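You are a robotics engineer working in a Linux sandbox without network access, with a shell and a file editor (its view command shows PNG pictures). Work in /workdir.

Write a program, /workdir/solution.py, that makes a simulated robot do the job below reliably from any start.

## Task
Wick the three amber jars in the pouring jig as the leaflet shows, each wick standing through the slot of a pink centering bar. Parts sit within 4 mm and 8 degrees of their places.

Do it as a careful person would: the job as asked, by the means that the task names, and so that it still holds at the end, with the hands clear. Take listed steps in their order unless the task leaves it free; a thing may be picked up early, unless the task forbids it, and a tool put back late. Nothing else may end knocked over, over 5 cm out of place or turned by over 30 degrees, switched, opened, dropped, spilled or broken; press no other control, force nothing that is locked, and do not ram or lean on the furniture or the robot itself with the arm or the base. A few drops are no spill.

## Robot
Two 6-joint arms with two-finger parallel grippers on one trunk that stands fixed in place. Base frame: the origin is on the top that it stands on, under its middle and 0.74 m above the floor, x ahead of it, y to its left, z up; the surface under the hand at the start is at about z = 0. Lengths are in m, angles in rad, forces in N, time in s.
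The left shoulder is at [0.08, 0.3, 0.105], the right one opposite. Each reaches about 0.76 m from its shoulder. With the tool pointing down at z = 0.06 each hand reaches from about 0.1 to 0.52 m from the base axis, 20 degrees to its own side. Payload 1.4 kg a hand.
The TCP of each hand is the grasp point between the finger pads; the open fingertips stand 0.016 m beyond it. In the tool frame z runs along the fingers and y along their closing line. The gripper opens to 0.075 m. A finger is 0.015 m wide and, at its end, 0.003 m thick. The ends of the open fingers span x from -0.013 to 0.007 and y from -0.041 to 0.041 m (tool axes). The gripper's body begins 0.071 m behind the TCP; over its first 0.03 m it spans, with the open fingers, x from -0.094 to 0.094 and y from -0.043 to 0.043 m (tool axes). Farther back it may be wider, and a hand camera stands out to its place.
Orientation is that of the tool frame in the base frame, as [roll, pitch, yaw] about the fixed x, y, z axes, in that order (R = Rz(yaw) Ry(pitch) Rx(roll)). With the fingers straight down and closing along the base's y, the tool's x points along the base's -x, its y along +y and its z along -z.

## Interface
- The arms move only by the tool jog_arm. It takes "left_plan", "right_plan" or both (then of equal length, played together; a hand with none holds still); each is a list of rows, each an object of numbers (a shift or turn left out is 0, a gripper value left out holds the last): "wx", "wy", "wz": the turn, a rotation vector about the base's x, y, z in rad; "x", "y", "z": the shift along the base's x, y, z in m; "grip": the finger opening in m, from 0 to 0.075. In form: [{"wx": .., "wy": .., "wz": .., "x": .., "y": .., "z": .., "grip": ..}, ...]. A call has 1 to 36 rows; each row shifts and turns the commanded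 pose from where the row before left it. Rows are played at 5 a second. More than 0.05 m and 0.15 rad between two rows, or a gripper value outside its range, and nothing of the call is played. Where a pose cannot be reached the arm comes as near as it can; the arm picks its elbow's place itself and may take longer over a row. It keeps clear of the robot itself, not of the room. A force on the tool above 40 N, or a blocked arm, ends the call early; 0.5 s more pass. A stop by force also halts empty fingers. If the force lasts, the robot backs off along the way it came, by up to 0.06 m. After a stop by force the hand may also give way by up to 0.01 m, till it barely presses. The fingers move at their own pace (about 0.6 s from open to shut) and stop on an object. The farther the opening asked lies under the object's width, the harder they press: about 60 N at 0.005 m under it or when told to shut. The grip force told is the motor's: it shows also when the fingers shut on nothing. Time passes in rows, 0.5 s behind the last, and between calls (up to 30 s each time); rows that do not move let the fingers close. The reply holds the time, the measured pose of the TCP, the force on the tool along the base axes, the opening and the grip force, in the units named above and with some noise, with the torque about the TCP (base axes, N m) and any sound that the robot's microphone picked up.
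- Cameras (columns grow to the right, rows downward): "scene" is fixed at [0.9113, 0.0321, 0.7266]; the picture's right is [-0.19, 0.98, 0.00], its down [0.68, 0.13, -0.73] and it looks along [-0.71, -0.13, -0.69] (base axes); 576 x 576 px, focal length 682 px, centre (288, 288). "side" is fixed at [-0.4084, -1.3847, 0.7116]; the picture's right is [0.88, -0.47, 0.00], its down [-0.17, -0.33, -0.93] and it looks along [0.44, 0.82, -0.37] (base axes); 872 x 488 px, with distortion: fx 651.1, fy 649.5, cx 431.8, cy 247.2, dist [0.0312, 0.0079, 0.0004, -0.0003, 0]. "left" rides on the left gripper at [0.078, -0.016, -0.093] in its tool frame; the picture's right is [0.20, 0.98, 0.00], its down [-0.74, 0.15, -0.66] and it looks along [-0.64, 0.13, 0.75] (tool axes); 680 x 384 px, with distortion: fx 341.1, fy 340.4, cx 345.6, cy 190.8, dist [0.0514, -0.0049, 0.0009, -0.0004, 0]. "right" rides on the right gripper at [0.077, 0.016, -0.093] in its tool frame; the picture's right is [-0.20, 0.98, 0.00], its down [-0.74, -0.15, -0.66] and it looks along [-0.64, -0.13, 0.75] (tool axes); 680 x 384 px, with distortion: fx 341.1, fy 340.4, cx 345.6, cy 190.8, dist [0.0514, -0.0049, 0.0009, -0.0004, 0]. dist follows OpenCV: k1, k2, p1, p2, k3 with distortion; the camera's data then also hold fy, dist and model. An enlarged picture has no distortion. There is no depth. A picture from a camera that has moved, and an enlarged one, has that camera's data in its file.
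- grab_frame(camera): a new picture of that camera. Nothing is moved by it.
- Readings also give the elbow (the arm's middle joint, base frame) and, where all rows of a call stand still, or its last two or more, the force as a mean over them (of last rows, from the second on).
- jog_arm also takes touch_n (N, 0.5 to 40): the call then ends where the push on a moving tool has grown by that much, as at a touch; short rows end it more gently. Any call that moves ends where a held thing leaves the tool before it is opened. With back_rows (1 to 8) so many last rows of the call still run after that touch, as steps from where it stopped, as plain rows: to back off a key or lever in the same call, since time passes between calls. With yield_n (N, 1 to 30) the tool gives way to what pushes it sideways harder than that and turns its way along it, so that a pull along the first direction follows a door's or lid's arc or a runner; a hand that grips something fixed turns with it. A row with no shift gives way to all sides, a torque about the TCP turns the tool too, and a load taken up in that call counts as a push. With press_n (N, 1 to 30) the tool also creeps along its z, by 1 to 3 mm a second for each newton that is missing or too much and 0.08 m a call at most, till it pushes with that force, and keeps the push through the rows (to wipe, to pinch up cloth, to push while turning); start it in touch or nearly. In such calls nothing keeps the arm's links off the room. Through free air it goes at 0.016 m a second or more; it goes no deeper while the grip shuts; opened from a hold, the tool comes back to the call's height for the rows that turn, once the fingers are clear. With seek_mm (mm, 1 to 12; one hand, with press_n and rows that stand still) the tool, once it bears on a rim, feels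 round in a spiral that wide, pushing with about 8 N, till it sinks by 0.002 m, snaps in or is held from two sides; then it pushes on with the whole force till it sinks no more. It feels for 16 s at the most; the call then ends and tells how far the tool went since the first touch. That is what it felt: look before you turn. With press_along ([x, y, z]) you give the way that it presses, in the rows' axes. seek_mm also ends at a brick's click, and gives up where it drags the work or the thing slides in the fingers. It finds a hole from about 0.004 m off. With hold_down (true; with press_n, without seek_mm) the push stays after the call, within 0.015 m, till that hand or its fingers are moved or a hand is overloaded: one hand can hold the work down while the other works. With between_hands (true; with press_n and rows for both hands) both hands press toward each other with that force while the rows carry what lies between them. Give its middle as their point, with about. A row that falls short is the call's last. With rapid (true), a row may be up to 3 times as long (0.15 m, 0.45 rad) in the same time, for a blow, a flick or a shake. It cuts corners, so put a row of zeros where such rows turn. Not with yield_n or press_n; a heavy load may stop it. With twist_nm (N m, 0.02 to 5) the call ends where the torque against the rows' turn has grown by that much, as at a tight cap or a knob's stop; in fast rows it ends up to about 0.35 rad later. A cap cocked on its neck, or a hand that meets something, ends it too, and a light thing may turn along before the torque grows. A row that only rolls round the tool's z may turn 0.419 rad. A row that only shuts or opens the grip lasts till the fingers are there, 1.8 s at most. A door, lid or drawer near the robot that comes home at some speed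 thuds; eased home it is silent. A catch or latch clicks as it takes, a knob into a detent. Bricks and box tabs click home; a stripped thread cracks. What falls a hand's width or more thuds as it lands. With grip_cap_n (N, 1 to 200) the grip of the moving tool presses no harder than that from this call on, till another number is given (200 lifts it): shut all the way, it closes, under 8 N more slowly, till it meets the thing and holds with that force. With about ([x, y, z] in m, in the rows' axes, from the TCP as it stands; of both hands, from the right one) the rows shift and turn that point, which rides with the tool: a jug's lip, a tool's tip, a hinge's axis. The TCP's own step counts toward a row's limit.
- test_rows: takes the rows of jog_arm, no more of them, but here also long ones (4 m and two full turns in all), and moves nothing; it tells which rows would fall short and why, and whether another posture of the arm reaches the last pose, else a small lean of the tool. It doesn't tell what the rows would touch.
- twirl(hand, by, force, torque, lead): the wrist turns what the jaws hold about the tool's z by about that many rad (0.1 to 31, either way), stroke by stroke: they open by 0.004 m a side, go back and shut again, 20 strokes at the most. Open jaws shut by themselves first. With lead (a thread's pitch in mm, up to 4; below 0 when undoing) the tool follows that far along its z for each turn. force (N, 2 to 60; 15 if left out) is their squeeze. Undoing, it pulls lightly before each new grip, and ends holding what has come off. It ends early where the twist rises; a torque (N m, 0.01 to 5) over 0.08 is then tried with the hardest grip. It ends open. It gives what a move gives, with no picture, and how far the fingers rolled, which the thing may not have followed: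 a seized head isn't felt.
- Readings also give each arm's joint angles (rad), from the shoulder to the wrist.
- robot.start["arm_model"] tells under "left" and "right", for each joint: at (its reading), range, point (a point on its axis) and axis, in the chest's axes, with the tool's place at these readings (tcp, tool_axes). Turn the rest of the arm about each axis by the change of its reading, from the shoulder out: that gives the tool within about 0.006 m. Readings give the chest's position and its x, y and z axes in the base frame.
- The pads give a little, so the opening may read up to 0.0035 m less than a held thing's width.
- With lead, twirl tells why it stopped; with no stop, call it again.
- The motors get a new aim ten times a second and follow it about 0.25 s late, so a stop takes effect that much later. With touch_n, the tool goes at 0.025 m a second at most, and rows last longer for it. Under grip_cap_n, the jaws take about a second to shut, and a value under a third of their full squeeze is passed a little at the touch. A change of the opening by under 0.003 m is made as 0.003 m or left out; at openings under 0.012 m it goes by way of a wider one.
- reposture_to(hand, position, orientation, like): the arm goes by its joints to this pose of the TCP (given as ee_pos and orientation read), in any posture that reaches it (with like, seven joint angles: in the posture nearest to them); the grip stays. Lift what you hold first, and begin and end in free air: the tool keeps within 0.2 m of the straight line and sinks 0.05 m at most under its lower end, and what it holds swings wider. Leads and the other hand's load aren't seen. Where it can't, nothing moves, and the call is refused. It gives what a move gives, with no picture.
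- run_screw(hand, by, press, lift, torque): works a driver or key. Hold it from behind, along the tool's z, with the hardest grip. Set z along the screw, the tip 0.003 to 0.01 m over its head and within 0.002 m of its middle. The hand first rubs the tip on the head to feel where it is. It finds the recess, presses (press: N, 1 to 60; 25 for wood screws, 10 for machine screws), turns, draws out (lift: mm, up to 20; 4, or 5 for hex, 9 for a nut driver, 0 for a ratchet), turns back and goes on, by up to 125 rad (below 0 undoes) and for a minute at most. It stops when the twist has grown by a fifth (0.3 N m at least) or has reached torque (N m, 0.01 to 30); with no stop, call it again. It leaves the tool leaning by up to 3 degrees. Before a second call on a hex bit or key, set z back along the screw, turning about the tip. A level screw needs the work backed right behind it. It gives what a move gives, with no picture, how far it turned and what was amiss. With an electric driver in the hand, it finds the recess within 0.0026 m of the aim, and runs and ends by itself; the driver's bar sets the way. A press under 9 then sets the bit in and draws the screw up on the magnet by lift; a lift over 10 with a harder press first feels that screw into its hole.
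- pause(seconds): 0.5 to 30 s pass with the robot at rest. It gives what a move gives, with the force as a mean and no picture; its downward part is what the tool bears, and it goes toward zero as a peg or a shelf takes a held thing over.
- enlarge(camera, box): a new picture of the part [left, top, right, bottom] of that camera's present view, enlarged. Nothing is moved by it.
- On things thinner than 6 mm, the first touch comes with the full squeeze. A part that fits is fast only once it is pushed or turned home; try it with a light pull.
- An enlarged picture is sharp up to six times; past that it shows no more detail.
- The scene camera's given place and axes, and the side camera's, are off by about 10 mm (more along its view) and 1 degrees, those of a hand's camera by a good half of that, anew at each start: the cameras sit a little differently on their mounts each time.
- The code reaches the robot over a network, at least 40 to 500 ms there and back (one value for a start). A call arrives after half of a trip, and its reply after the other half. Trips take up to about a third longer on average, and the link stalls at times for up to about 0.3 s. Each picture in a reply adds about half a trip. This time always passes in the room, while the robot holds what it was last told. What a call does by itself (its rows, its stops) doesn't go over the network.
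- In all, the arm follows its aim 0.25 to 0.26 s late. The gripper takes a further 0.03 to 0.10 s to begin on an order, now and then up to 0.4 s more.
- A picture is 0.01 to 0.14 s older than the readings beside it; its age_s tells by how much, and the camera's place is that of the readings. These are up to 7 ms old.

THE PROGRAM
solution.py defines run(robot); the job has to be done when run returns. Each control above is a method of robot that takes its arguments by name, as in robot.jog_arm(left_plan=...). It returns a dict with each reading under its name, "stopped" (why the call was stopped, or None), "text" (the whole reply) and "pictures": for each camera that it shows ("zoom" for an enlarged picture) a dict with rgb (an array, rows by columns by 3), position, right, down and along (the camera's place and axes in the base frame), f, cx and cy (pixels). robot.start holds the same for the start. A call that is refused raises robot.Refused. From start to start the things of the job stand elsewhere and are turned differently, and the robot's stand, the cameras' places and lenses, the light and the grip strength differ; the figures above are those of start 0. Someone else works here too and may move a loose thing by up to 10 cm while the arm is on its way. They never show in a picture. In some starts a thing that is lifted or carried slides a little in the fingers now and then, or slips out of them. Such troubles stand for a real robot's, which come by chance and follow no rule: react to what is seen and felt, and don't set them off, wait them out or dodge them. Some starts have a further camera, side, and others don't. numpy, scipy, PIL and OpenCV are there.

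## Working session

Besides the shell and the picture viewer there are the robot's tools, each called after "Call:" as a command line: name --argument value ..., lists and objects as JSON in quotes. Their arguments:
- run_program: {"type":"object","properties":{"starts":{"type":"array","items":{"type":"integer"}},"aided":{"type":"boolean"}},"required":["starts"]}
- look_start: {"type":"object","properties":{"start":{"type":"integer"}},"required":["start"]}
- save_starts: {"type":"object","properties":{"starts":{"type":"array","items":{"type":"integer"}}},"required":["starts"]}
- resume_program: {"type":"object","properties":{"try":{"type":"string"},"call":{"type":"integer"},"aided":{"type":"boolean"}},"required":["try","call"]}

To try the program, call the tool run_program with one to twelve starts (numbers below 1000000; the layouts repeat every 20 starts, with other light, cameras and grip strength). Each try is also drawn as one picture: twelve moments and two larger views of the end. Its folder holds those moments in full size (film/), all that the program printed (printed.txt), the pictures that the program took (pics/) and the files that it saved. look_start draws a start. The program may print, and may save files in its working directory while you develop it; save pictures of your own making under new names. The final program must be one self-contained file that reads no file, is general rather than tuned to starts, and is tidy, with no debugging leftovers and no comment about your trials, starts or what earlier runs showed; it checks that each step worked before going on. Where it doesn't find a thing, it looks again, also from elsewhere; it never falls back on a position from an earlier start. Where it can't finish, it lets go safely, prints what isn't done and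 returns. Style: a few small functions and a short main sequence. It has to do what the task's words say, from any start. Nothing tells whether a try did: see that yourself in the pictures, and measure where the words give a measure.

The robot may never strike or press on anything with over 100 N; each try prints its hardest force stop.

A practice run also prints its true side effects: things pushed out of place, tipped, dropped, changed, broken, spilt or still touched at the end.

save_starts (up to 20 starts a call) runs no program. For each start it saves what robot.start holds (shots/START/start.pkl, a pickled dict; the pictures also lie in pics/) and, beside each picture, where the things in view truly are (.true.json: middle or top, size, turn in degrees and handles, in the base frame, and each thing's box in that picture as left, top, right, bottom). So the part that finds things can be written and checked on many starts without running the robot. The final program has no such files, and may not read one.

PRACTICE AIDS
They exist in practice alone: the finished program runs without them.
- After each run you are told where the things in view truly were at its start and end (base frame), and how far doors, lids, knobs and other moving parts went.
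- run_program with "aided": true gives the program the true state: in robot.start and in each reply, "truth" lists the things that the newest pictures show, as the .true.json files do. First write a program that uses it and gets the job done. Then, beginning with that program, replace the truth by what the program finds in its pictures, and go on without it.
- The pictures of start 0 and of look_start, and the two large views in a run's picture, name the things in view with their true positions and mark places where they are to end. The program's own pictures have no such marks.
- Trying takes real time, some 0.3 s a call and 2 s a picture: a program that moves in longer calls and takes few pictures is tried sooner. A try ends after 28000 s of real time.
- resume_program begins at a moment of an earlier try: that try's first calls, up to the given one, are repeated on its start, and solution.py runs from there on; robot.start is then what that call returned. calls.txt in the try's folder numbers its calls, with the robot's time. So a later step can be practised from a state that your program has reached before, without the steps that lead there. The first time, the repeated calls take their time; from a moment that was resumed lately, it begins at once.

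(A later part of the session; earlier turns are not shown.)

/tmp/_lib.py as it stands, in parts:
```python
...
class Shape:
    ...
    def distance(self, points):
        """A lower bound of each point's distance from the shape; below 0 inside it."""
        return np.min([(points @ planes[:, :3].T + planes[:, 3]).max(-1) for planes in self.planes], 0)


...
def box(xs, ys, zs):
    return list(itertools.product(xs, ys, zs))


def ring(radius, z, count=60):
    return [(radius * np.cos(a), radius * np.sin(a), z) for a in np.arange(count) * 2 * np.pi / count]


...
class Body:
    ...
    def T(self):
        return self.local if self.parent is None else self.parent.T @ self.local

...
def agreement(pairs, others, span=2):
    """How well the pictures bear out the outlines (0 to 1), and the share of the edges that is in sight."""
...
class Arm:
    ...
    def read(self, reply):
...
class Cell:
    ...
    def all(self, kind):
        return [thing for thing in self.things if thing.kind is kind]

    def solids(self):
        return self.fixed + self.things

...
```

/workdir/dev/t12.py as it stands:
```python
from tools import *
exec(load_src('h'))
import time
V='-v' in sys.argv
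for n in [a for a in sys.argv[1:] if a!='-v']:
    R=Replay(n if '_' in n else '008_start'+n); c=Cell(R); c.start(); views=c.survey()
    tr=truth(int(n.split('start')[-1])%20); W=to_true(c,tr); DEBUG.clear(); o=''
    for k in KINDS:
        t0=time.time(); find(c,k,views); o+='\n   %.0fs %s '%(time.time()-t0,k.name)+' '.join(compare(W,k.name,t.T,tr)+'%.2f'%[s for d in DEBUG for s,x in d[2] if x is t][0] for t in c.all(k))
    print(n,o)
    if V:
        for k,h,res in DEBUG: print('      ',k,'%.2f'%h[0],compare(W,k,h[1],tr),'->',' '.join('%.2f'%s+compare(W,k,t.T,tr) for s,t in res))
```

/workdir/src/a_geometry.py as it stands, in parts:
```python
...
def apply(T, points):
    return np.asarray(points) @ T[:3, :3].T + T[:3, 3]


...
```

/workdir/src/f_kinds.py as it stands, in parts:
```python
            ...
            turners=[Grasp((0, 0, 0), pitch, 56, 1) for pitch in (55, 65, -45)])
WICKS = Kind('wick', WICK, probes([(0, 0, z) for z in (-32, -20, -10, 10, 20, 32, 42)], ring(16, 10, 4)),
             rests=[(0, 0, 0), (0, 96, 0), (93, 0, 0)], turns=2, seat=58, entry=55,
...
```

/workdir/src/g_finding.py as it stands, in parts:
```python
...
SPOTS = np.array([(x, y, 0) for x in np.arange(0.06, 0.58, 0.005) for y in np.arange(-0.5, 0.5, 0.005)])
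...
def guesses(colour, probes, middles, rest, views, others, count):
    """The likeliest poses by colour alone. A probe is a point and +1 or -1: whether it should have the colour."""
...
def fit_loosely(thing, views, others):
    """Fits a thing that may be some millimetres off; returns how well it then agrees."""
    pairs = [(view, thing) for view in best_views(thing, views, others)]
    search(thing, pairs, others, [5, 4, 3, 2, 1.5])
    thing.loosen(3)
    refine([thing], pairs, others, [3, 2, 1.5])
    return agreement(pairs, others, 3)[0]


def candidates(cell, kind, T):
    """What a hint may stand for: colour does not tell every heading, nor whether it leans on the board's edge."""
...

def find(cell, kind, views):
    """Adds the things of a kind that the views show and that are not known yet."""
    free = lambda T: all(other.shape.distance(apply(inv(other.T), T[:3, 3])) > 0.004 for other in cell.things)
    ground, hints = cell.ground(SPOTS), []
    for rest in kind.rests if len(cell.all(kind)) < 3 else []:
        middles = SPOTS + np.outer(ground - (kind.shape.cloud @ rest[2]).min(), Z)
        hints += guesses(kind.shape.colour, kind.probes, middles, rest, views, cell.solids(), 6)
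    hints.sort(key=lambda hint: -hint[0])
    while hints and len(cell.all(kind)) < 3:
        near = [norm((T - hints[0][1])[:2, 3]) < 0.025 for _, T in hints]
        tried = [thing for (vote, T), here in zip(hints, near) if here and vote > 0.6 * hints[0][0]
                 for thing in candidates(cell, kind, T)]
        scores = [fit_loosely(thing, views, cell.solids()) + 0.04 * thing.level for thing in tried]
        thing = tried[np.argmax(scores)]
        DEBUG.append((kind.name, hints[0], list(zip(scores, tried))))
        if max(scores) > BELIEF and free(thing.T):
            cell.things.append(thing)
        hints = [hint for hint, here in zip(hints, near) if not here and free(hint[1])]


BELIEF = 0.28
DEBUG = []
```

```bash
cd /workdir; python3 - <<'EOF'
s=open('/workdir/src/g_finding.py').read()
a=s.index('def find(cell')
s=s[:a]+'''def find(cell, kind, views):
    """Adds the things of a kind that the views show and that are not known yet."""
    free = lambda T: all(other.shape.distance(apply(inv(other.T), T[:3, 3])) > 0.004 for other in cell.things)
    missing, ground, hints, found = 3 - len(cell.all(kind)), cell.ground(SPOTS), [], []
    for rest, height in itertools.product(kind.rests, np.unique(ground)) if missing else []:
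        middles = SPOTS[ground == height] + (height - (kind.shape.cloud @ rest[2]).min()) * Z
        hints += guesses(kind.shape.colour, kind.probes, middles, rest, views, cell.solids(), 5)
    hints.sort(key=lambda hint: -hint[0])
    for _ in range(missing + 2):
        hints = [hint for hint in hints if free(hint[1])]
        if not hints:
            break
        near = [norm((T - hints[0][1])[:2, 3]) < 0.025 for _, T in hints]
        tried = [thing for (vote, T), here in zip(hints, near) if here and vote > 0.7 * hints[0][0]
                 for thing in candidates(cell, kind, T)]
        score, thing = max(((fit_loosely(thing, views, cell.solids()) + 0.03 * thing.level, thing) for thing in tried),
                           key=lambda entry: entry[0])
        DEBUG.append((kind.name, hints[0], [(fit_score[id(t)], t) for t in tried]))
        if score > BELIEF and free(thing.T):
            cell.things.append(thing)
            found.append((score * hints[0][0], thing))
        hints = [hint for hint, here in zip(hints, near) if not here]
    for _, thing in sorted(found, key=lambda entry: -entry[0])[missing:]:
        cell.things.remove(thing)


BELIEF = 0.28
DEBUG = []
fit_score = {}


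'''
s=s.replace("    return agreement(pairs, others, 3)[0]\n","    fit_score[id(thing)] = agreement(pairs, others, 3)[0]\n    return fit_score[id(thing)]\n")
open('/workdir/src/g_finding.py','w').write(s)
s=open('/workdir/src/f_kinds.py').read()
s=s.replace("ring(16, 10, 4)),","ring(16, 10, 4) + 2 * box((0,), (0,), (-62, 62))),")
open('/workdir/src/f_kinds.py','w').write(s)
EOF
cd dev; export OMP_NUM_THREADS=1; (python3 t12.py 20 7 8 29 >/tmp/o1 & python3 t12.py -v 14 35 19 23 > /tmp/o2; wait); cat /tmp/o1; grep -v "^       [wb]" /tmp/o2 | cut -c1-260
```

```text
20 
   7s jar (0 1 1 t1/0)0.45 (1 1 0 t1/0)0.61 (0 1 1 t1/0)0.67
   10s wick (0 0 -0 y-2 t0/0)0.79 (0 0 -0 y1 t0/0)0.78 (0 0 -1 y-0 t0/0)0.84
   10s bar (0 -1 -1 y-0 t89/90)0.45 (0 -0 0 y-0 t0/0)0.70 (0 -0 -0 y0 t1/0)0.75
7 
   10s jar (0 -0 1 t1/0)0.45 (1 -0 1 t0/0)0.42 (-0 0 1 t18/17)0.56
   10s wick (0 0 -0 y-4 t0/0)0.85 (0 0 -1 y-1 t0/0)0.76 (0 -0 0 y2 t0/0)0.59
   9s bar (1 -0 1 y0 t1/0)0.68 (0 -0 -0 y-0 t89/90)0.47 (0 -0 -1 y-1 t18/19)0.60
8 
   6s jar (0 -0 0 t1/0)0.46 (0 -0 0 t1/0)0.38 (-4 16 -11 t90/28)0.38
   9s wick (0 -0 0 y0 t0/0)0.81 (0 0 -0 y-1 t0/0)0.75 (0 0 -0 y-3 t0/0)0.66
   9s bar (-0 -0 0 y-0 t2/0)0.57 (0 -0 -0 y1 t1/0)0.57 (0 -0 0 y-0 t90/90)0.42
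29 
   9s jar (0 1 -0 t1/0)0.56 (0 1 0 t1/0)0.47 (-0 -2 0 t1/0)0.48
   12s wick (0 0 -0 y-0 t0/0)0.76 (0 0 -1 y-2 t0/0)0.81 (0 -0 -1 y-4 t0/0)0.52
   7s bar (-0 -0 -0 y-0 t0/0)0.64 (0 -0 -0 y0 t0/0)0.66 (-0 -0 -0 y0 t0/0)0.62
14 
   7s jar (0 1 1 t1/0)0.36 (1 1 -0 t1/0)0.30
   13s wick (0 0 -0 y-1 t0/0)0.75 (1 0 -1 y-3 t0/0)0.70 (0 -0 0 y3 t0/0)0.69
   8s bar (0 -0 -0 y-0 t0/0)0.69 (0 -1 -0 y-1 t1/0)0.66 (1 1 0 y1 t18/19)0.39
       jar 0.69 (2 -3 -0 t0/0) -> 0.36(0 1 1 t1/0) 0.16(5 -3 -2 t90/0) 0.16(3 -4 -2 t89/0)
       jar 0.65 (-5 9 -6 t0/16) -> 0.24(0 7 -6 t2/16) 0.20(-5 16 -9 t89/16) 0.19(-5 16 -9 t91/16) 0.21(-5 16 -9 t83/16) 0.20(-4 13 -7 t102/16)
       jar 0.62 (0 1 0 t0/0) -> 0.30(1 1 -0 t1/0) 0.20(4 -0 -1 t89/0) 0.21(4 -1 -1 t91/0) 0.21(4 -0 -1 t88/0) 0.22(4 -0 -1 t92/0)
       jar 0.62 FALSE [0.33 0.22 0.03] -> 0.13FALSE [0.32 0.22 0.03] 0.13FALSE [0.32 0.22 0.03]
       jar 0.52 FALSE [0.26 0.22 0.03] -> 0.13FALSE [0.28 0.23 0.03] 0.13FALSE [0.28 0.23 0.03] 0.14FALSE [0.27 0.23 0.03] 0.15FALSE [0.27 0.23 0.03]
35 
   8s jar (0 2 -0 t1/0)0.46 (0 0 1 t0/0)0.44 (0 7 -6 t1/14)0.47
   11s wick (0 0 -0 y-2 t0/0)0.73 (0 0 -0 y-2 t1/0)0.63 (0 0 -1 y-4 t0/0)0.68
   8s bar (0 -0 -0 y0 t1/0)0.77 (3 -1 -8 y-25 t25/0)0.45 (0 -0 -0 y0 t0/0)0.77
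       jar 0.75 (0 2 -0 t0/0) -> 0.46(0 2 -0 t1/0) 0.27(1 3 -1 t89/0) 0.23(1 5 -2 t91/0) 0.30(3 16 -10 t60/0) 0.31(3 16 -9 t122/0) 0.23(4 4 0 t90/0) 0.23(4 4 0 t90/0)
       jar 0.68 (1 -1 -0 t0/0) -> 0.44(0 0 1 t0/0) 0.17(-0 -7 -3 t90/0) 0.22(5 -5 -5 t91/0) 0.16(8 16 -4 t90/0) 0.17(8 16 -4 t90/0)
       jar 0.68 (-4 10 -5 t0/14) -> 0.47(0 7 -6 t1/14) 0.38(-3 14 -6 t90/14) 0.36(-3 14 -7 t90/14) 0.36(-2 9 -5 t81/14) 0.36(-2 10 -5 t99/14)
       jar 0.58 FALSE [ 0.41 -0.18  0.04] -> 0.16FALSE [ 0.41 -0.19  0.04] 0.16FALSE [ 0.41 -0.19  0.04]
       jar 0.53 FALSE [0.36 0.22 0.03] -> 0.01FALSE [0.35 0.22 0.03] 0.01FALSE [0.35 0.22 0.03]
19 
   8s jar (0 1 -0 t0/0)0.49 (2 3 -2 t25/23)0.47 (1 -0 0 t0/0)0.33
   10s wick (-0 0 -0 y1 t0/0)0.65 (0 0 -0 y-1 t0/0)0.57 FALSE [0.23 0.21 0.02]0.57
   9s bar (0 0 -0 y-0 t0/0)0.61 (0 -0 0 y0 t1/0)0.59 (0 0 -1 y1 t1/0)0.44
       jar 0.74 (3 2 -0 t0/0) -> 0.49(0 1 -0 t0/0) 0.23(4 -1 0 t90/0) 0.23(4 -1 0 t90/0) 0.24(4 4 -3 t90/0) 0.24(3 4 -3 t90/0)
       jar 0.71 (2 4 -10 t90/23) -> 0.23(-4 14 -10 t90/23) 0.24(-4 14 -10 t90/23) 0.23(-1 3 -4 t77/23) 0.25(-0 1 -1 t98/23) 0.31(-1 6 -7 t0/23) 0.31(-2 5 -7 t0/23) 0.47(2 3 -2 t25/23)
       jar 0.70 (2 1 -0 t0/0) -> 0.33(1 -0 0 t0/0) 0.18(-0 -13 -2 t90/0) 0.15(2 -12 -3 t89/0) 0.19(-1 -19 -11 t109/0) 0.20(-1 -16 -10 t68/0) 0.26(1 -3 1 t89/0) 0.27(1 -3 1 t91/0)
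       jar 0.52 FALSE [0.25 0.41 0.03] -> 0.02FALSE [0.25 0.38 0.03] 0.02FALSE [0.24 0.39 0.03] 0.00FALSE [0.26 0.37 0.03] 0.00FALSE [0.25 0.41 0.03]
       jar 0.47 FALSE [0.26 0.43 0.03] -> 0.01FALSE [0.24 0.42 0.03] 0.01FALSE [0.24 0.42 0.03]
23 
   11s jar (-0 -0 0 t0/0)0.51 (0 -0 -1 t1/0)0.52 (-0 -1 -1 t2/0)0.33
   13s wick (-0 1 -0 y-2 t0/0)0.65 FALSE [0.19 0.07 0.02]0.56 (-0 0 -0 y1 t0/0)0.73
   8s bar (0 -0 -0 y0 t1/0)0.66 (0 -1 -0 y-0 t1/0)0.60 (1 -1 -2 y0 t3/0)0.68
       jar 0.77 (-0 -4 -0 t0/0) -> 0.51(-0 -0 0 t0/0) 0.33(0 0 1 t90/0) 0.33(0 0 1 t90/0)
       jar 0.74 (-1 -1 -0 t0/0) -> 0.52(0 -0 -1 t1/0) 0.40(-0 -0 -0 t1/0) 0.19(3 3 -4 t90/0) 0.18(3 3 -4 t90/0) 0.25(0 -3 1 t86/0) 0.25(0 -3 1 t95/0) 0.14(-1 -12 -1 t90/0) 0.14(-1 -12 -1 t90/0) 0.11(8 -12 -9 t117/0) 0.10(6 -15 -13 t74/0)
       jar 0.58 (-3 -10 0 t0/0) -> 0.33(-0 -1 -1 t2/0) 0.31(-1 -3 -1 t4/0) 0.18FALSE [ 0.13 -0.02  0.03] 0.17FALSE [ 0.13 -0.02  0.03] 0.18(-10 -21 3 t67/0) 0.16(-9 -20 4 t113/0) 0.19(-1 -5 -2 t91/0) 0.18(-1 -5 -2 t89/0) 0.18(7 8 9 t88/0) 0.18(6 7 8 t90/0)
       jar 0.47 FALSE [ 0.1  -0.01  0.03] -> 0.01FALSE [ 0.12 -0.02  0.03] 0.01FALSE [ 0.11 -0.01  0.03] 0.05(-15 -5 -0 t0/0)
       jar 0.43 FALSE [ 0.22 -0.02  0.06] -> 0.08FALSE [ 0.23 -0.02  0.06] 0.11FALSE [ 0.23 -0.02  0.06] 0.11FALSE [ 0.23 -0.02  0.06] 0.21FALSE [ 0.22 -0.01  0.03] 0.28FALSE [ 0.23 -0.02  0.03]
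```

```bash
cd /workdir; ls; wc -l src/*; cat build.sh; cat src/a_geometry.py src/b_shapes.py
```

```text
build.sh
dev
pics
runs
shots
solution.py
src
start0
view
   60 src/a_geometry.py
   96 src/b_shapes.py
  246 src/c_vision.py
   90 src/d_chain.py
  165 src/e_arm.py
   87 src/f_kinds.py
  108 src/g_finding.py
  136 src/h_cell.py
  988 total
#!/bin/bash
# build.sh [extra files]: solution.py = src/* + extras
cd /workdir; cat src/*.py "$@" > solution.py; python3 -c "import ast;ast.parse(open('solution.py').read())"; wc -l solution.py
import itertools

import cv2
import numpy as np
from numpy.linalg import inv, norm
from scipy.spatial import ConvexHull
from scipy.spatial.transform import Rotation

MM, DEG = 0.001, np.pi / 180
X, Y, Z = np.eye(3)


# ---------------------------------------------------------------- poses

def rot(vector):
    return cv2.Rodrigues(np.array(vector, float))[0]


def rotvec(R):
    return Rotation.from_matrix(R[:3, :3]).as_rotvec()


def pose(place=(0, 0, 0), R=np.eye(3)):
    T = np.eye(4)
    T[:3, :3], T[:3, 3] = R, place
    return T


def from_twist(twist):
    return pose(twist[:3], rot(twist[3:]))


def to_twist(T):
    return np.r_[T[:3, 3], rotvec(T)]


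def apply(T, points):
    return np.asarray(points) @ T[:3, :3].T + T[:3, 3]


def shifted(T, shift):
    return pose(T[:3, 3] + shift, T[:3, :3])


def unit(v):
    return v / (norm(v, axis=-1, keepdims=True) + 1e-12)


def spread(mm, degrees):
    """Covariance of a twist from its standard deviations."""
    return np.diag(np.r_[np.ones(3) * mm * MM, np.ones(3) * degrees * DEG] ** 2)


def reframed(cov, T):
    """The covariance of a twist about the frame T, as seen from the frame that T is given in."""
    R = T[:3, :3]
    slopes = np.block([[R, np.cross(T[:3, 3], R.T).T], [0 * R, R]])
    return slopes @ cov @ slopes.T


# ---------------------------------------------------------------- shapes (mm)

SHARP, ROUND, HOLE, PLAIN = range(4)


class Shape:
    """Convex solids of one colour, with points along their edges.

    An edge row holds: point, tangent, the normals of its two faces, kind.
    The last `plain` solids have no colour to go by; glass shows its colour only `rim` inside its outline.
    """

    def __init__(self, colour, solids, spacing=2.0, holes=(), plain=0, rim=0):
        self.colour, self.rim = colour, rim * MM
        self.corners = [np.array(solid, float) * MM for solid in solids]
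        self.planes, rows = [], list(holes)
        for index, corners in enumerate(self.corners):
            hull = ConvexHull(corners)
            self.planes.append(np.unique(hull.equations.round(6), axis=0))
            for i, k in itertools.product(range(len(hull.simplices)), range(3)):
                j = hull.neighbors[i, k]
                n1, n2 = hull.equations[[i, j], :3]
                if i < j and n1 @ n2 < 1 - 1e-6:
                    a, b = corners[np.delete(hull.simplices[i], k)] / MM
                    kind = PLAIN if index >= len(solids) - plain else ROUND if n1 @ n2 > 0.9 else SHARP
                    rows += edge(a, b, n1, n2, kind, spacing)
        self.edges = np.array(rows)
        self.cloud = np.unique(np.vstack([*self.corners, self.edges[::len(rows) // 120 + 1, :3]]), axis=0)
        self.middle = (self.cloud.min(0) + self.cloud.max(0)) / 2
        self.radius = norm(self.cloud - self.middle, axis=1).max()

    def distance(self, points):
        """A lower bound of each point's distance from the shape; below 0 inside it."""
        return np.min([(points @ planes[:, :3].T + planes[:, 3]).max(-1) for planes in self.planes], 0)


def edge(a, b, n1, n2, kind, spacing):
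    a, b = np.array(a, float), np.array(b, float)
    count = max(1, round(norm(b - a) / spacing))
    return [np.r_[(a + (b - a) * (i + 0.5) / count) * MM, unit(b - a), n1, n2, kind] for i in range(count)]


def box(xs, ys, zs):
    return list(itertools.product(xs, ys, zs))


def ring(radius, z, count=60):
    return [(radius * np.cos(a), radius * np.sin(a), z) for a in np.arange(count) * 2 * np.pi / count]


def mouth(x, radius, z, chamfer):
    """The edges of a round, chamfered hole in a top face."""
    rows = []
    for out in np.array(ring(1, 0)):
        along, slope = np.cross(Z, out), unit(Z - out)
        rows.append(np.r_[(x * X + radius * out + (z - chamfer) * Z) * MM, along, slope, -out, HOLE])
        rows.append(np.r_[(x * X + (radius + chamfer) * out + z * Z) * MM, along, Z, slope, ROUND])
    return rows


def slot(half_x, half_y, z):
    """The edges of an oblong hole in a face that looks along the sign of z."""
    corners = [np.array([sx * half_x, sy * half_y, z]) for sx, sy in ((1, 1), (-1, 1), (-1, -1), (1, -1))]
    return [row for a, b in zip(corners, corners[1:] + corners[:1])
            for row in edge(a, b, np.sign(z) * Z, -unit((a + b) * (X + Y)), HOLE, 1.0)]


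POCKETS, BOARD_TOP, JIG_TOP = (-88, 0, 88), 0.012, 0.034
JIG = Shape('wood', [box((-135, 135), (-42, 42), (0, 22))], 3.0,
            [row for x in POCKETS for row in mouth(x, 28.7, 22, 1.6)])
BOARD = Shape('grey', [box((-250, 250), (-65, 215), (-12, 0))], 8.0)
JAR = Shape('amber', [ring(28, -30) + ring(28, 30)], 3.0, rim=3.5)
WICK = Shape('wick', [box((-0.9, 0.9), (-6.35, 6.35), (-39, 46)), box((-11, 11), (-11, 11), (-46, -45))], 1.5, plain=1)
BOSS = [(x, np.clip(y, -12, 12), z) for x, y, z in ring(24.4, -3) + ring(24, -8) if abs(y) < 12.5]
BAR = Shape('pink', [box((-38, 38), (-12, 12), (-3, 8)), BOSS], 2.0, slot(1.8, 7.4, 8) + slot(3.7, 9.4, -8))


def finger(side):
    levels = [(13.3, 6.6, -5.3, 0, 2.8), (-13.4, 6.7, -28.1, 0.75, 7.5), (-55, 7, -66.3, 3.5, 24.7), (-78, 8, -86, 3, 26)]
    cuts = [box((near, far), (side * inner, side * outer), (z,)) for z, near, far, inner, outer in levels]
    shape = Shape('black', [a + b for a, b in zip(cuts, cuts[1:])], 1.5)
    height, steep, kind = shape.edges[:, 2], np.abs(shape.edges[:, 5]) > 0.3, shape.edges[:, 12]
    shape.edges = shape.edges[(steep | (height > 0.012)) & (height > -0.05) & (kind == SHARP)]
    return shape


FINGERS = {side: finger(side) for side in (1, -1)}
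PALM = Shape('black', [box((-94, 10), (-46, 46), (-102, -71)), box((-76, -10), (-33, 33), (-200, -102)),
                       box((-120, -76), (-33, 33), (-200, -135))], 10)
CAMERA = Shape('black', [box((-15, 15), (-15, 15), (-27, 2))], 6)
LINK = Shape('white', [box((-35, 35), (-40, 40), (-35, 290))], 15)
SHOULDER = Shape('black', [ring(42, 0, 12) + ring(42, 135, 12)], 15)
TRUNK = Shape('black', [ring(55, 0, 12) + ring(55, 90, 12), box((-25, 25), (-25, 25), (90, 700))], 20)
LEAFLET = Shape('white', [box((-260, 260), (238, 450), (-12,)) + box((-260, 260), (365, 390), (255,))], 20)
```

```bash
cd /workdir; cat src/c_vision.py src/d_chain.py
```

```text
# ---------------------------------------------------------------- vision

class Body:
    """Something with a pose. With a covariance the pose may be fitted; with a parent it rides on that."""

    def __init__(self, T, shape=None, cov=None, parent=None):
        self.shape, self.parent = shape, parent
        self.expect(T, cov)

    def expect(self, T, cov):
        self.local, self.prior, self.cov, self.doubt = T, T, cov, cov

    @property
    def T(self):
        return self.local if self.parent is None else self.parent.T @ self.local

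    def surprise(self):
        """The squared distance from the prior, in standard deviations."""
        off = to_twist(inv(self.prior) @ self.local)
        return off @ inv(self.cov) @ off

    def chain(self):
        return [self] + (self.parent.chain() if self.parent else [])


def ramp(value, low, high):
    return np.clip((value - low) / (high - low), 0, 1)


def colour_map(rgb, colour):
    """How well each pixel fits a named colour, from 0 to 1."""
    hue, sat, value = cv2.split(cv2.cvtColor(rgb, cv2.COLOR_RGB2HSV))
    hue = (hue + 90) % 360 - 90
    sat = sat * value / (value + 0.03)
    if colour == 'pink':
        return ramp(hue, -65, -50) * ramp(hue, 0, -8) * ramp(sat, 0.15, 0.3)
    if colour == 'amber':
        return ramp(hue, -15, -5) * ramp(hue, 37, 29) * ramp(sat, 0.3, 0.6)
    if colour == 'wick':
        return ramp(hue, 3, 12) * ramp(hue, 38, 31) * ramp(sat, 0.3, 0.55)
    if colour == 'wood':
        return ramp(hue, 22, 30) * ramp(hue, 55, 47) * ramp(sat, 0.15, 0.35)
    if colour == 'black':
        return ramp(value, 0.6, 0.2) * ramp(sat * value, 0.15, 0.08)
    return ramp(sat, 0.3, 0.12) * ramp(value, 0.1, 0.25)


class View(Body):
    """A picture without distortion, with the pose of its camera and what may block its sight."""

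    def __init__(self, picture, T, cov=None, parent=None, blockers=()):
        super().__init__(T, None, cov, parent)
        self.focal = np.array([picture['f'], picture.get('fy', picture['f'])])
        self.centre = np.array([picture['cx'], picture['cy']]) - 0.5
        rgb = np.asarray(picture['rgb'], np.float32) / 255
        if 'dist' in picture:
            K = np.array([[self.focal[0], 0, self.centre[0]], [0, self.focal[1], self.centre[1]], [0, 0, 1]])
            rgb = cv2.undistort(rgb, K, np.array(picture['dist'], float))
        self.border = np.array([20, 10] if 'dist' in picture else [0, 0])
        self.rgb = cv2.GaussianBlur(rgb, (0, 0), 0.6)
        self.size = np.array(rgb.shape[1::-1])
        self.picture, self.blockers, self.layers = picture, list(blockers), {}

    def project(self, points):
        local = apply(inv(self.T), points)
        depth = np.maximum(local[..., 2], 1e-3)
        return local[..., :2] / depth[..., None] * self.focal + self.centre, depth

    def inside(self, pixels, margin=5):
        return np.all((pixels > self.border + margin) & (pixels < self.size - 1 - self.border - margin), axis=-1)

    def sees(self, points, others, but=None):
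        """Which points lie in the picture with nothing known before them."""
        pixels, depth = self.project(points)
        eye, seen = self.T[:3, 3], self.inside(pixels) & (depth > 0.02)
        rays, distance = unit(points - eye), norm(points - eye, axis=1)
        for body in [*self.blockers, *others]:
            if body is not but:
                seen[seen] = first_hit(eye, rays[seen], body, MM) > distance[seen] - 0.002
        return seen

    def sample(self, colour, pixels, blur=0):
        """Red, green, blue and the fit to the colour at a table of pixels."""
        level = max(0, round(np.log2(max(blur, 0.1)) + 1))
        if (colour, level) not in self.layers:
            layer = np.dstack([np.sqrt(self.rgb + 0.02), colour_map(self.rgb, colour)])
            self.layers[colour, level] = cv2.GaussianBlur(layer, (0, 0), 2.0 ** (level - 1)) if level else layer
        return cv2.remap(self.layers[colour, level], pixels.astype(np.float32), None, cv2.INTER_LINEAR,
                         borderMode=cv2.BORDER_REPLICATE)


def first_hit(origin, rays, body, grow=0.0):
    """How far each ray runs before it enters the body."""
    back = inv(body.T)
    origin, rays = apply(back, origin), rays @ back[:3, :3].T
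    nearest = np.full(len(rays), np.inf)
    offset = body.shape.middle - origin
    close = np.flatnonzero(offset @ offset - np.maximum(rays @ offset, 0) ** 2 < (body.shape.radius + 2 * grow) ** 2)
    for planes in body.shape.planes if len(close) else []:
        rate = rays[close] @ planes[:, :3].T
        run = (grow - planes[:, :3] @ origin - planes[:, 3]) / np.where(np.abs(rate) < 1e-9, 1e-9, rate)
        enter, leave = np.where(rate < 0, run, 0).max(1), np.where(rate >= 0, run, np.inf).min(1)
        nearest[close] = np.minimum(nearest[close], np.where(enter < leave, enter, np.inf))
    return nearest


class Contour:
    """The edges of a thing that a view should show, and the colour steps found near them."""

    def __init__(self, view, thing, others):
        self.view, self.thing = view, thing
        rows, T, eye = thing.shape.edges, thing.T, view.T[:3, 3]
        points, kind = apply(T, rows[:, :3]), rows[:, 12]
        tangent, n1, n2 = (rows[:, i:i + 3] @ T[:3, :3].T for i in (3, 6, 9))
        rays = unit(points - eye)
        front1, front2 = np.sum(n1 * rays, 1) < 0, np.sum(n2 * rays, 1) < 0
        pixels, depth = view.project(points)
        keep = np.where(kind == ROUND, front1 != front2, np.where(kind == HOLE, front1, front1 | front2))
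        keep = np.flatnonzero(keep & view.inside(pixels) & (depth > 0.02) & (norm(np.cross(tangent, rays), axis=1) > 0.2))
        distance = norm(points - eye, axis=1)
        keep = keep[first_hit(eye, rays[keep], thing) > distance[keep] - 0.004]
        self.possible = len(keep)
        keep = keep[view.sees(points[keep], others, thing)]
        out = unit(np.cross(tangent[keep], rays[keep]))
        out *= np.sign(np.sum(out * (n1 + n2)[keep], 1))[:, None]
        self.local, self.pixels = rows[keep, :3], pixels[keep]
        self.scale = view.focal[0] / depth[keep]
        along = view.project(points[keep] + 1e-4 * tangent[keep])[0] - self.pixels
        self.normal = unit(along[:, ::-1] * (1, -1))
        self.normal *= np.sign(np.sum(self.normal * (view.project(points[keep] + 1e-4 * out)[0] - self.pixels), 1))[:, None]
        self.inset = thing.shape.rim * self.scale[:, None] * self.normal
        beside = unit(points[keep] + 0.5 * MM * out - eye)
        self.hole, self.plain = kind[keep] == HOLE, kind[keep] == PLAIN
        self.outline = np.isinf(first_hit(eye, beside, thing)) & ~self.plain

    def scan(self, span):
        """Finds the colour steps within span (m) of each edge point, and weighs them."""
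        self.span = np.maximum(span * self.scale, 2.5)
        step = self.span / 12
        offsets = step[:, None] * np.arange(-18, 19)
        across = self.pixels[:, None] + offsets[..., None] * self.normal[:, None]
        along = self.normal[:, None, ::-1] * (1, -1) * np.maximum(step, 1.2)[:, None, None]
        profile = np.mean([self.view.sample(self.thing.shape.colour, across + k * along, np.median(step))
                           for k in (-1, 0, 1)], 0)
        slope = (profile[:, 4:, :3] - profile[:, :-4, :3])[:, 3:-3]
        light = slope.mean(2)
        strength = np.sqrt(light ** 2 + 3 * np.sum((slope - light[..., None]) ** 2, 2))
        before, here, after = strength[:, :-2], strength[:, 1:-1], strength[:, 2:]
        peak = (here >= before) & (here > after)
        self.found = offsets[:, 6:-6] + step[:, None] * peak * (after - before) / (4 * here - 2 * before - 2 * after + 1e-9)
        inner, outer = profile[:, :-12, 3], profile[:, 12:, 3]
        if self.thing.shape.rim:
            inner = np.maximum(inner, self.view.sample(self.thing.shape.colour, across - self.inset[:, None])[:, :-12, 3])
        fits = np.where(self.outline[:, None], 0.15 + 0.35 * inner + 0.5 * np.clip(inner - outer, 0, 1), 0.1 + 0.4 * inner)
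        fits = np.where(self.hole[:, None], 0.1 + 0.7 * (light[:, 1:-1] < 0), fits)
        fits[self.plain] = 0.4
        self.weight = peak * fits * here ** 2 / (here ** 2 + 0.04 ** 2) * np.sqrt(here / (here.max(1, keepdims=True) + 1e-9))

    def match(self, width):
        """Per edge point: the miss in pixels, its trust, and how the miss grows as the point moves."""
        points = apply(self.thing.T, self.local)
        pixels, depth = self.view.project(points)
        misses = self.found - np.sum((pixels - self.pixels) * self.normal, 1)[:, None]
        likely = self.weight * np.exp(-0.5 * (misses / (width * self.span[:, None])) ** 2)
        rows, best = np.arange(len(points)), likely.argmax(1)
        gain = self.normal * self.view.focal
        gain = np.c_[gain, -np.sum(gain * (pixels - self.view.centre) / self.view.focal, 1)] / depth[:, None]
        return misses[rows, best], likely[rows, best], points, gain @ self.view.T[:3, :3].T


def contours(pairs, others):
    return [c for c in (Contour(view, thing, others) for view, thing in pairs) if len(c.local) > 3]


def refine(bodies, pairs, others, spans):
    """Moves the bodies till the edges of each (view, thing) pair lie on those in the picture."""
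    size = 6 * len(bodies)
    for span in spans:
        seen = contours(pairs, others)
        for contour in seen:
            contour.scan(span * MM)
        for width in (0.6, 0.45, 0.33, 0.25):
            stiffness, pull = np.zeros((size, size)), np.zeros(size)
            for contour in seen:
                miss, trust, points, gain = contour.match(width)
                J = np.zeros((len(miss), size))
                for i, body in enumerate(bodies):
                    sign = (body in contour.thing.chain()) - (body in contour.view.chain())
                    R, origin = body.T[:3, :3], body.T[:3, 3]
                    J[:, 6 * i:6 * i + 6] = sign * np.c_[gain @ R, np.cross(points - origin, gain) @ R]
                noise = 1.0 + (0.3 * MM * contour.scale) ** 2 + (0.2 * contour.span) ** 2
                weight = trust / (trust + 0.15) / noise
                stiffness += J.T @ (J * weight[:, None])
                pull += J.T @ (miss * weight)
            for i, body in enumerate(bodies):
                part, hold = slice(6 * i, 6 * i + 6), inv(body.cov)
                stiffness[part, part] += hold
                pull[part] -= hold @ to_twist(inv(body.prior) @ body.local)
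            for body, twist in zip(bodies, np.linalg.solve(stiffness, pull).reshape(-1, 6)):
                body.local = body.local @ from_twist(twist)
    for i, body in enumerate(bodies):
        body.doubt = inv(stiffness)[6 * i:6 * i + 6, 6 * i:6 * i + 6]


def search(body, pairs, others, spans, tries=600):
    """Draws poses of one body about its prior and homes in on the one whose outlines part the colours best."""
    rng, cov = np.random.default_rng(0), body.cov
    for span in spans:
        twists = rng.multivariate_normal(np.zeros(6), cov, tries, method='cholesky')
        twists[0] = 0
        turns = Rotation.from_rotvec(twists[:, 3:]).as_matrix()
        off = twists + to_twist(inv(body.prior) @ body.local)
        scores, count = np.zeros(tries), 1
        for c in contours(pairs, others):
            pick = np.flatnonzero(c.outline)[::max(1, c.outline.sum() // 120)]
            if not len(pick):
                continue
            points = apply(inv(body.T) @ c.thing.T, c.local[pick])
            if body in c.thing.chain():
                points = points @ turns.transpose(0, 2, 1) + twists[:, None, :3]
            else:
                points = (points - twists[:, None, :3]) @ turns
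            pixels = c.view.project(apply(body.T, points))[0]
            reach = max(span * MM * np.median(c.scale), 1.5)
            inner, outer = (c.view.sample(c.thing.shape.colour, pixels - c.inset[pick] / 2 + k * reach * c.normal[pick],
                                          0.6 * reach)[..., 3] for k in (-1, 1))
            scores += np.sum((inner - outer) * c.view.inside(pixels, 0), 1)
            count += len(pick)
        scores = scores / count - 0.004 * np.sum(off @ inv(body.cov) * off, 1)
        best = twists[np.argsort(-scores)[:tries // 25]]
        body.local = body.local @ from_twist(best[:5].mean(0))
        cov = np.cov(best.T) + 0.15 * cov


def agreement(pairs, others, span=2):
    """How well the pictures bear out the outlines (0 to 1), and the share of the edges that is in sight."""
    trusts, shown, possible = [[0.0]], 0, 1
    for view, thing in pairs:
        c = Contour(view, thing, others)
        shown, possible = shown + len(c.local), possible + c.possible
        if len(c.local) > 3:
            c.scan(span * MM)
            trusts.append(c.match(0.3)[1][c.outline | c.hole])
    return np.concatenate(trusts).mean(), shown / possible


# ---------------------------------------------------------------- kinematics

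JOINTS = [0, 1, 3, 4, 5, 6]
ERROR_SIZES = np.r_[[2.5 * DEG] * 6,                          # joint zeros
                    0.02, 0.02, 0.008, [1 * DEG] * 3,         # the arm's foot
                    [0.7 * DEG] * 6,                          # sag per N m
                    [0.7 * MM] * 3, [0.2 * DEG] * 3,          # the tool
                    [0.5 * MM] * 3, [0.12 * DEG] * 3]         # the rest, which holds near one posture only


def tool_down(heading, pitch=0.0):
    """Fingers down, the camera looking along the heading, the tips swung ahead by the pitch."""
    return rot(heading * Z) @ rot(-pitch * Y) @ np.diag([-1.0, 1, -1])


class Chain:
    """An arm's kinematics, with errors (joint zeros, base, tool, sag) that are learnt from its camera."""

    def __init__(self, start, side):
        model, chest = start['arm_model'][side], np.array(start['chest position'])
        self.at, self.limits = np.array(model['at'])[JOINTS], np.array(model['range'])[JOINTS]
        self.points, self.axes = np.array(model['point'])[JOINTS] + chest, unit(np.array(model['axis'])[JOINTS])
        self.tool = pose(model['tcp'] + chest, Rotation.from_matrix(np.array(model['tool_axes']).T).as_matrix())
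        self.errors, self.cov = np.zeros(30), np.diag(ERROR_SIZES ** 2)

    def frames(self, q, base=np.eye(4)):
        """Tool poses, joint points and joint axes for rows of joint angles."""
        T, points, axes = np.tile(base, (len(q), 1, 1)), [], []
        for angle, point, axis in zip((q - self.at).T, self.points, self.axes):
            points.append(T[:, :3, :3] @ point + T[:, :3, 3])
            axes.append(T[:, :3, :3] @ axis)
            step = np.tile(np.eye(4), (len(q), 1, 1))
            step[:, :3, :3] = Rotation.from_rotvec(np.outer(angle, axis)).as_matrix()
            step[:, :3, 3] = point - step[:, :3, :3] @ point
            T = T @ step
        return T @ self.tool, np.stack(points, 1), np.stack(axes, 1)

    def true_frames(self, q, errors=None):
        zeros, base, sag, tool, rest = (self.errors if errors is None else errors).reshape(5, 6)
        T, points, axes = self.frames(q + zeros)
        lever = (T @ [-0.03, 0, -0.12, 1])[:, None, :3] - points
        load = np.sum(np.cross(lever, -12 * Z) * axes, -1)
        foot = pose(self.points[0])
        T, points, axes = self.frames(q + zeros + sag * load, foot @ from_twist(base) @ inv(foot))
        return T @ from_twist(tool + rest), points, axes

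    def solve(self, poses, frames=None, near=None):
        """Joint angles for tool poses, and how far they stay from their limits (below 0: out of reach)."""
        poses, frames = np.reshape(poses, (-1, 4, 4)), frames or self.true_frames
        wrist = (poses @ [-0.04, 0, -0.17, 1])[:, :2] - self.points[0, :2]
        bearing = np.arctan2(wrist[:, 1], wrist[:, 0])
        roll = (np.arctan2(-poses[:, 0, 1], poses[:, 1, 1]) - bearing + np.pi) % (2 * np.pi) - np.pi
        q = np.tile(self.at if near is None else near, (len(poses), 1))
        if near is None:
            q[:, 0], q[:, 5] = bearing * self.axes[0, 2], roll * np.sign(self.axes[5, 2])
        for _ in range(25):
            T, points, axes = frames(q)
            turn = Rotation.from_matrix(poses[:, :3, :3] @ T[:, :3, :3].transpose(0, 2, 1)).as_rotvec()
            miss = np.c_[poses[:, :3, 3] - T[:, :3, 3], 0.3 * turn]
            if np.abs(miss).max() < 1e-5:
                break
            J = np.concatenate([np.cross(axes, T[:, None, :3, 3] - points), 0.3 * axes], -1)
            step = np.linalg.solve(J @ J.transpose(0, 2, 1) + 1e-5 * np.eye(6), J @ miss[..., None])[..., 0]
            q = q + step * 0.5 / np.maximum(np.abs(step).max(1, keepdims=True), 0.5)
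        margin = np.minimum(q - self.limits[:, 0], self.limits[:, 1] - q).min(1)
        return q, np.where(np.abs(miss).max(1) < 2e-4, margin, -1)

    def predict(self, q):
        """The true tool pose, its covariance, and its slopes by the errors."""
        T = self.true_frames(q[None])[0][0]
        slopes = np.transpose([to_twist(inv(T) @ self.true_frames(q[None], self.errors + step)[0][0]) / 1e-4
                               for step in 1e-4 * np.eye(30)])
        return T, slopes @ self.cov @ slopes.T + spread(0.15, 0.04), slopes

    def learn(self, q, hand):
        """Kalman step from a hand that was fitted to pictures with predict() as its prior."""
        T, cov, slopes = self.predict(q)
        gain = self.cov @ slopes.T @ inv(cov)
        change = gain @ to_twist(inv(T) @ hand.T)
        self.cov = self.cov - gain @ (cov - hand.doubt) @ gain.T
        self.cov += np.diag((0.002 * ERROR_SIZES) ** 2) + np.diag((0.03 * change) ** 2)
        self.errors = self.errors + change

    def forget(self, turned):
        """Lets the posture-bound errors fade as the joints turn."""
        keep = np.r_[np.ones(24), np.full(6, np.exp(-turned / 0.6))]
        self.errors = self.errors * keep
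        self.cov = self.cov * np.outer(keep, keep) + np.diag((1 - keep ** 2) * ERROR_SIZES ** 2)
```

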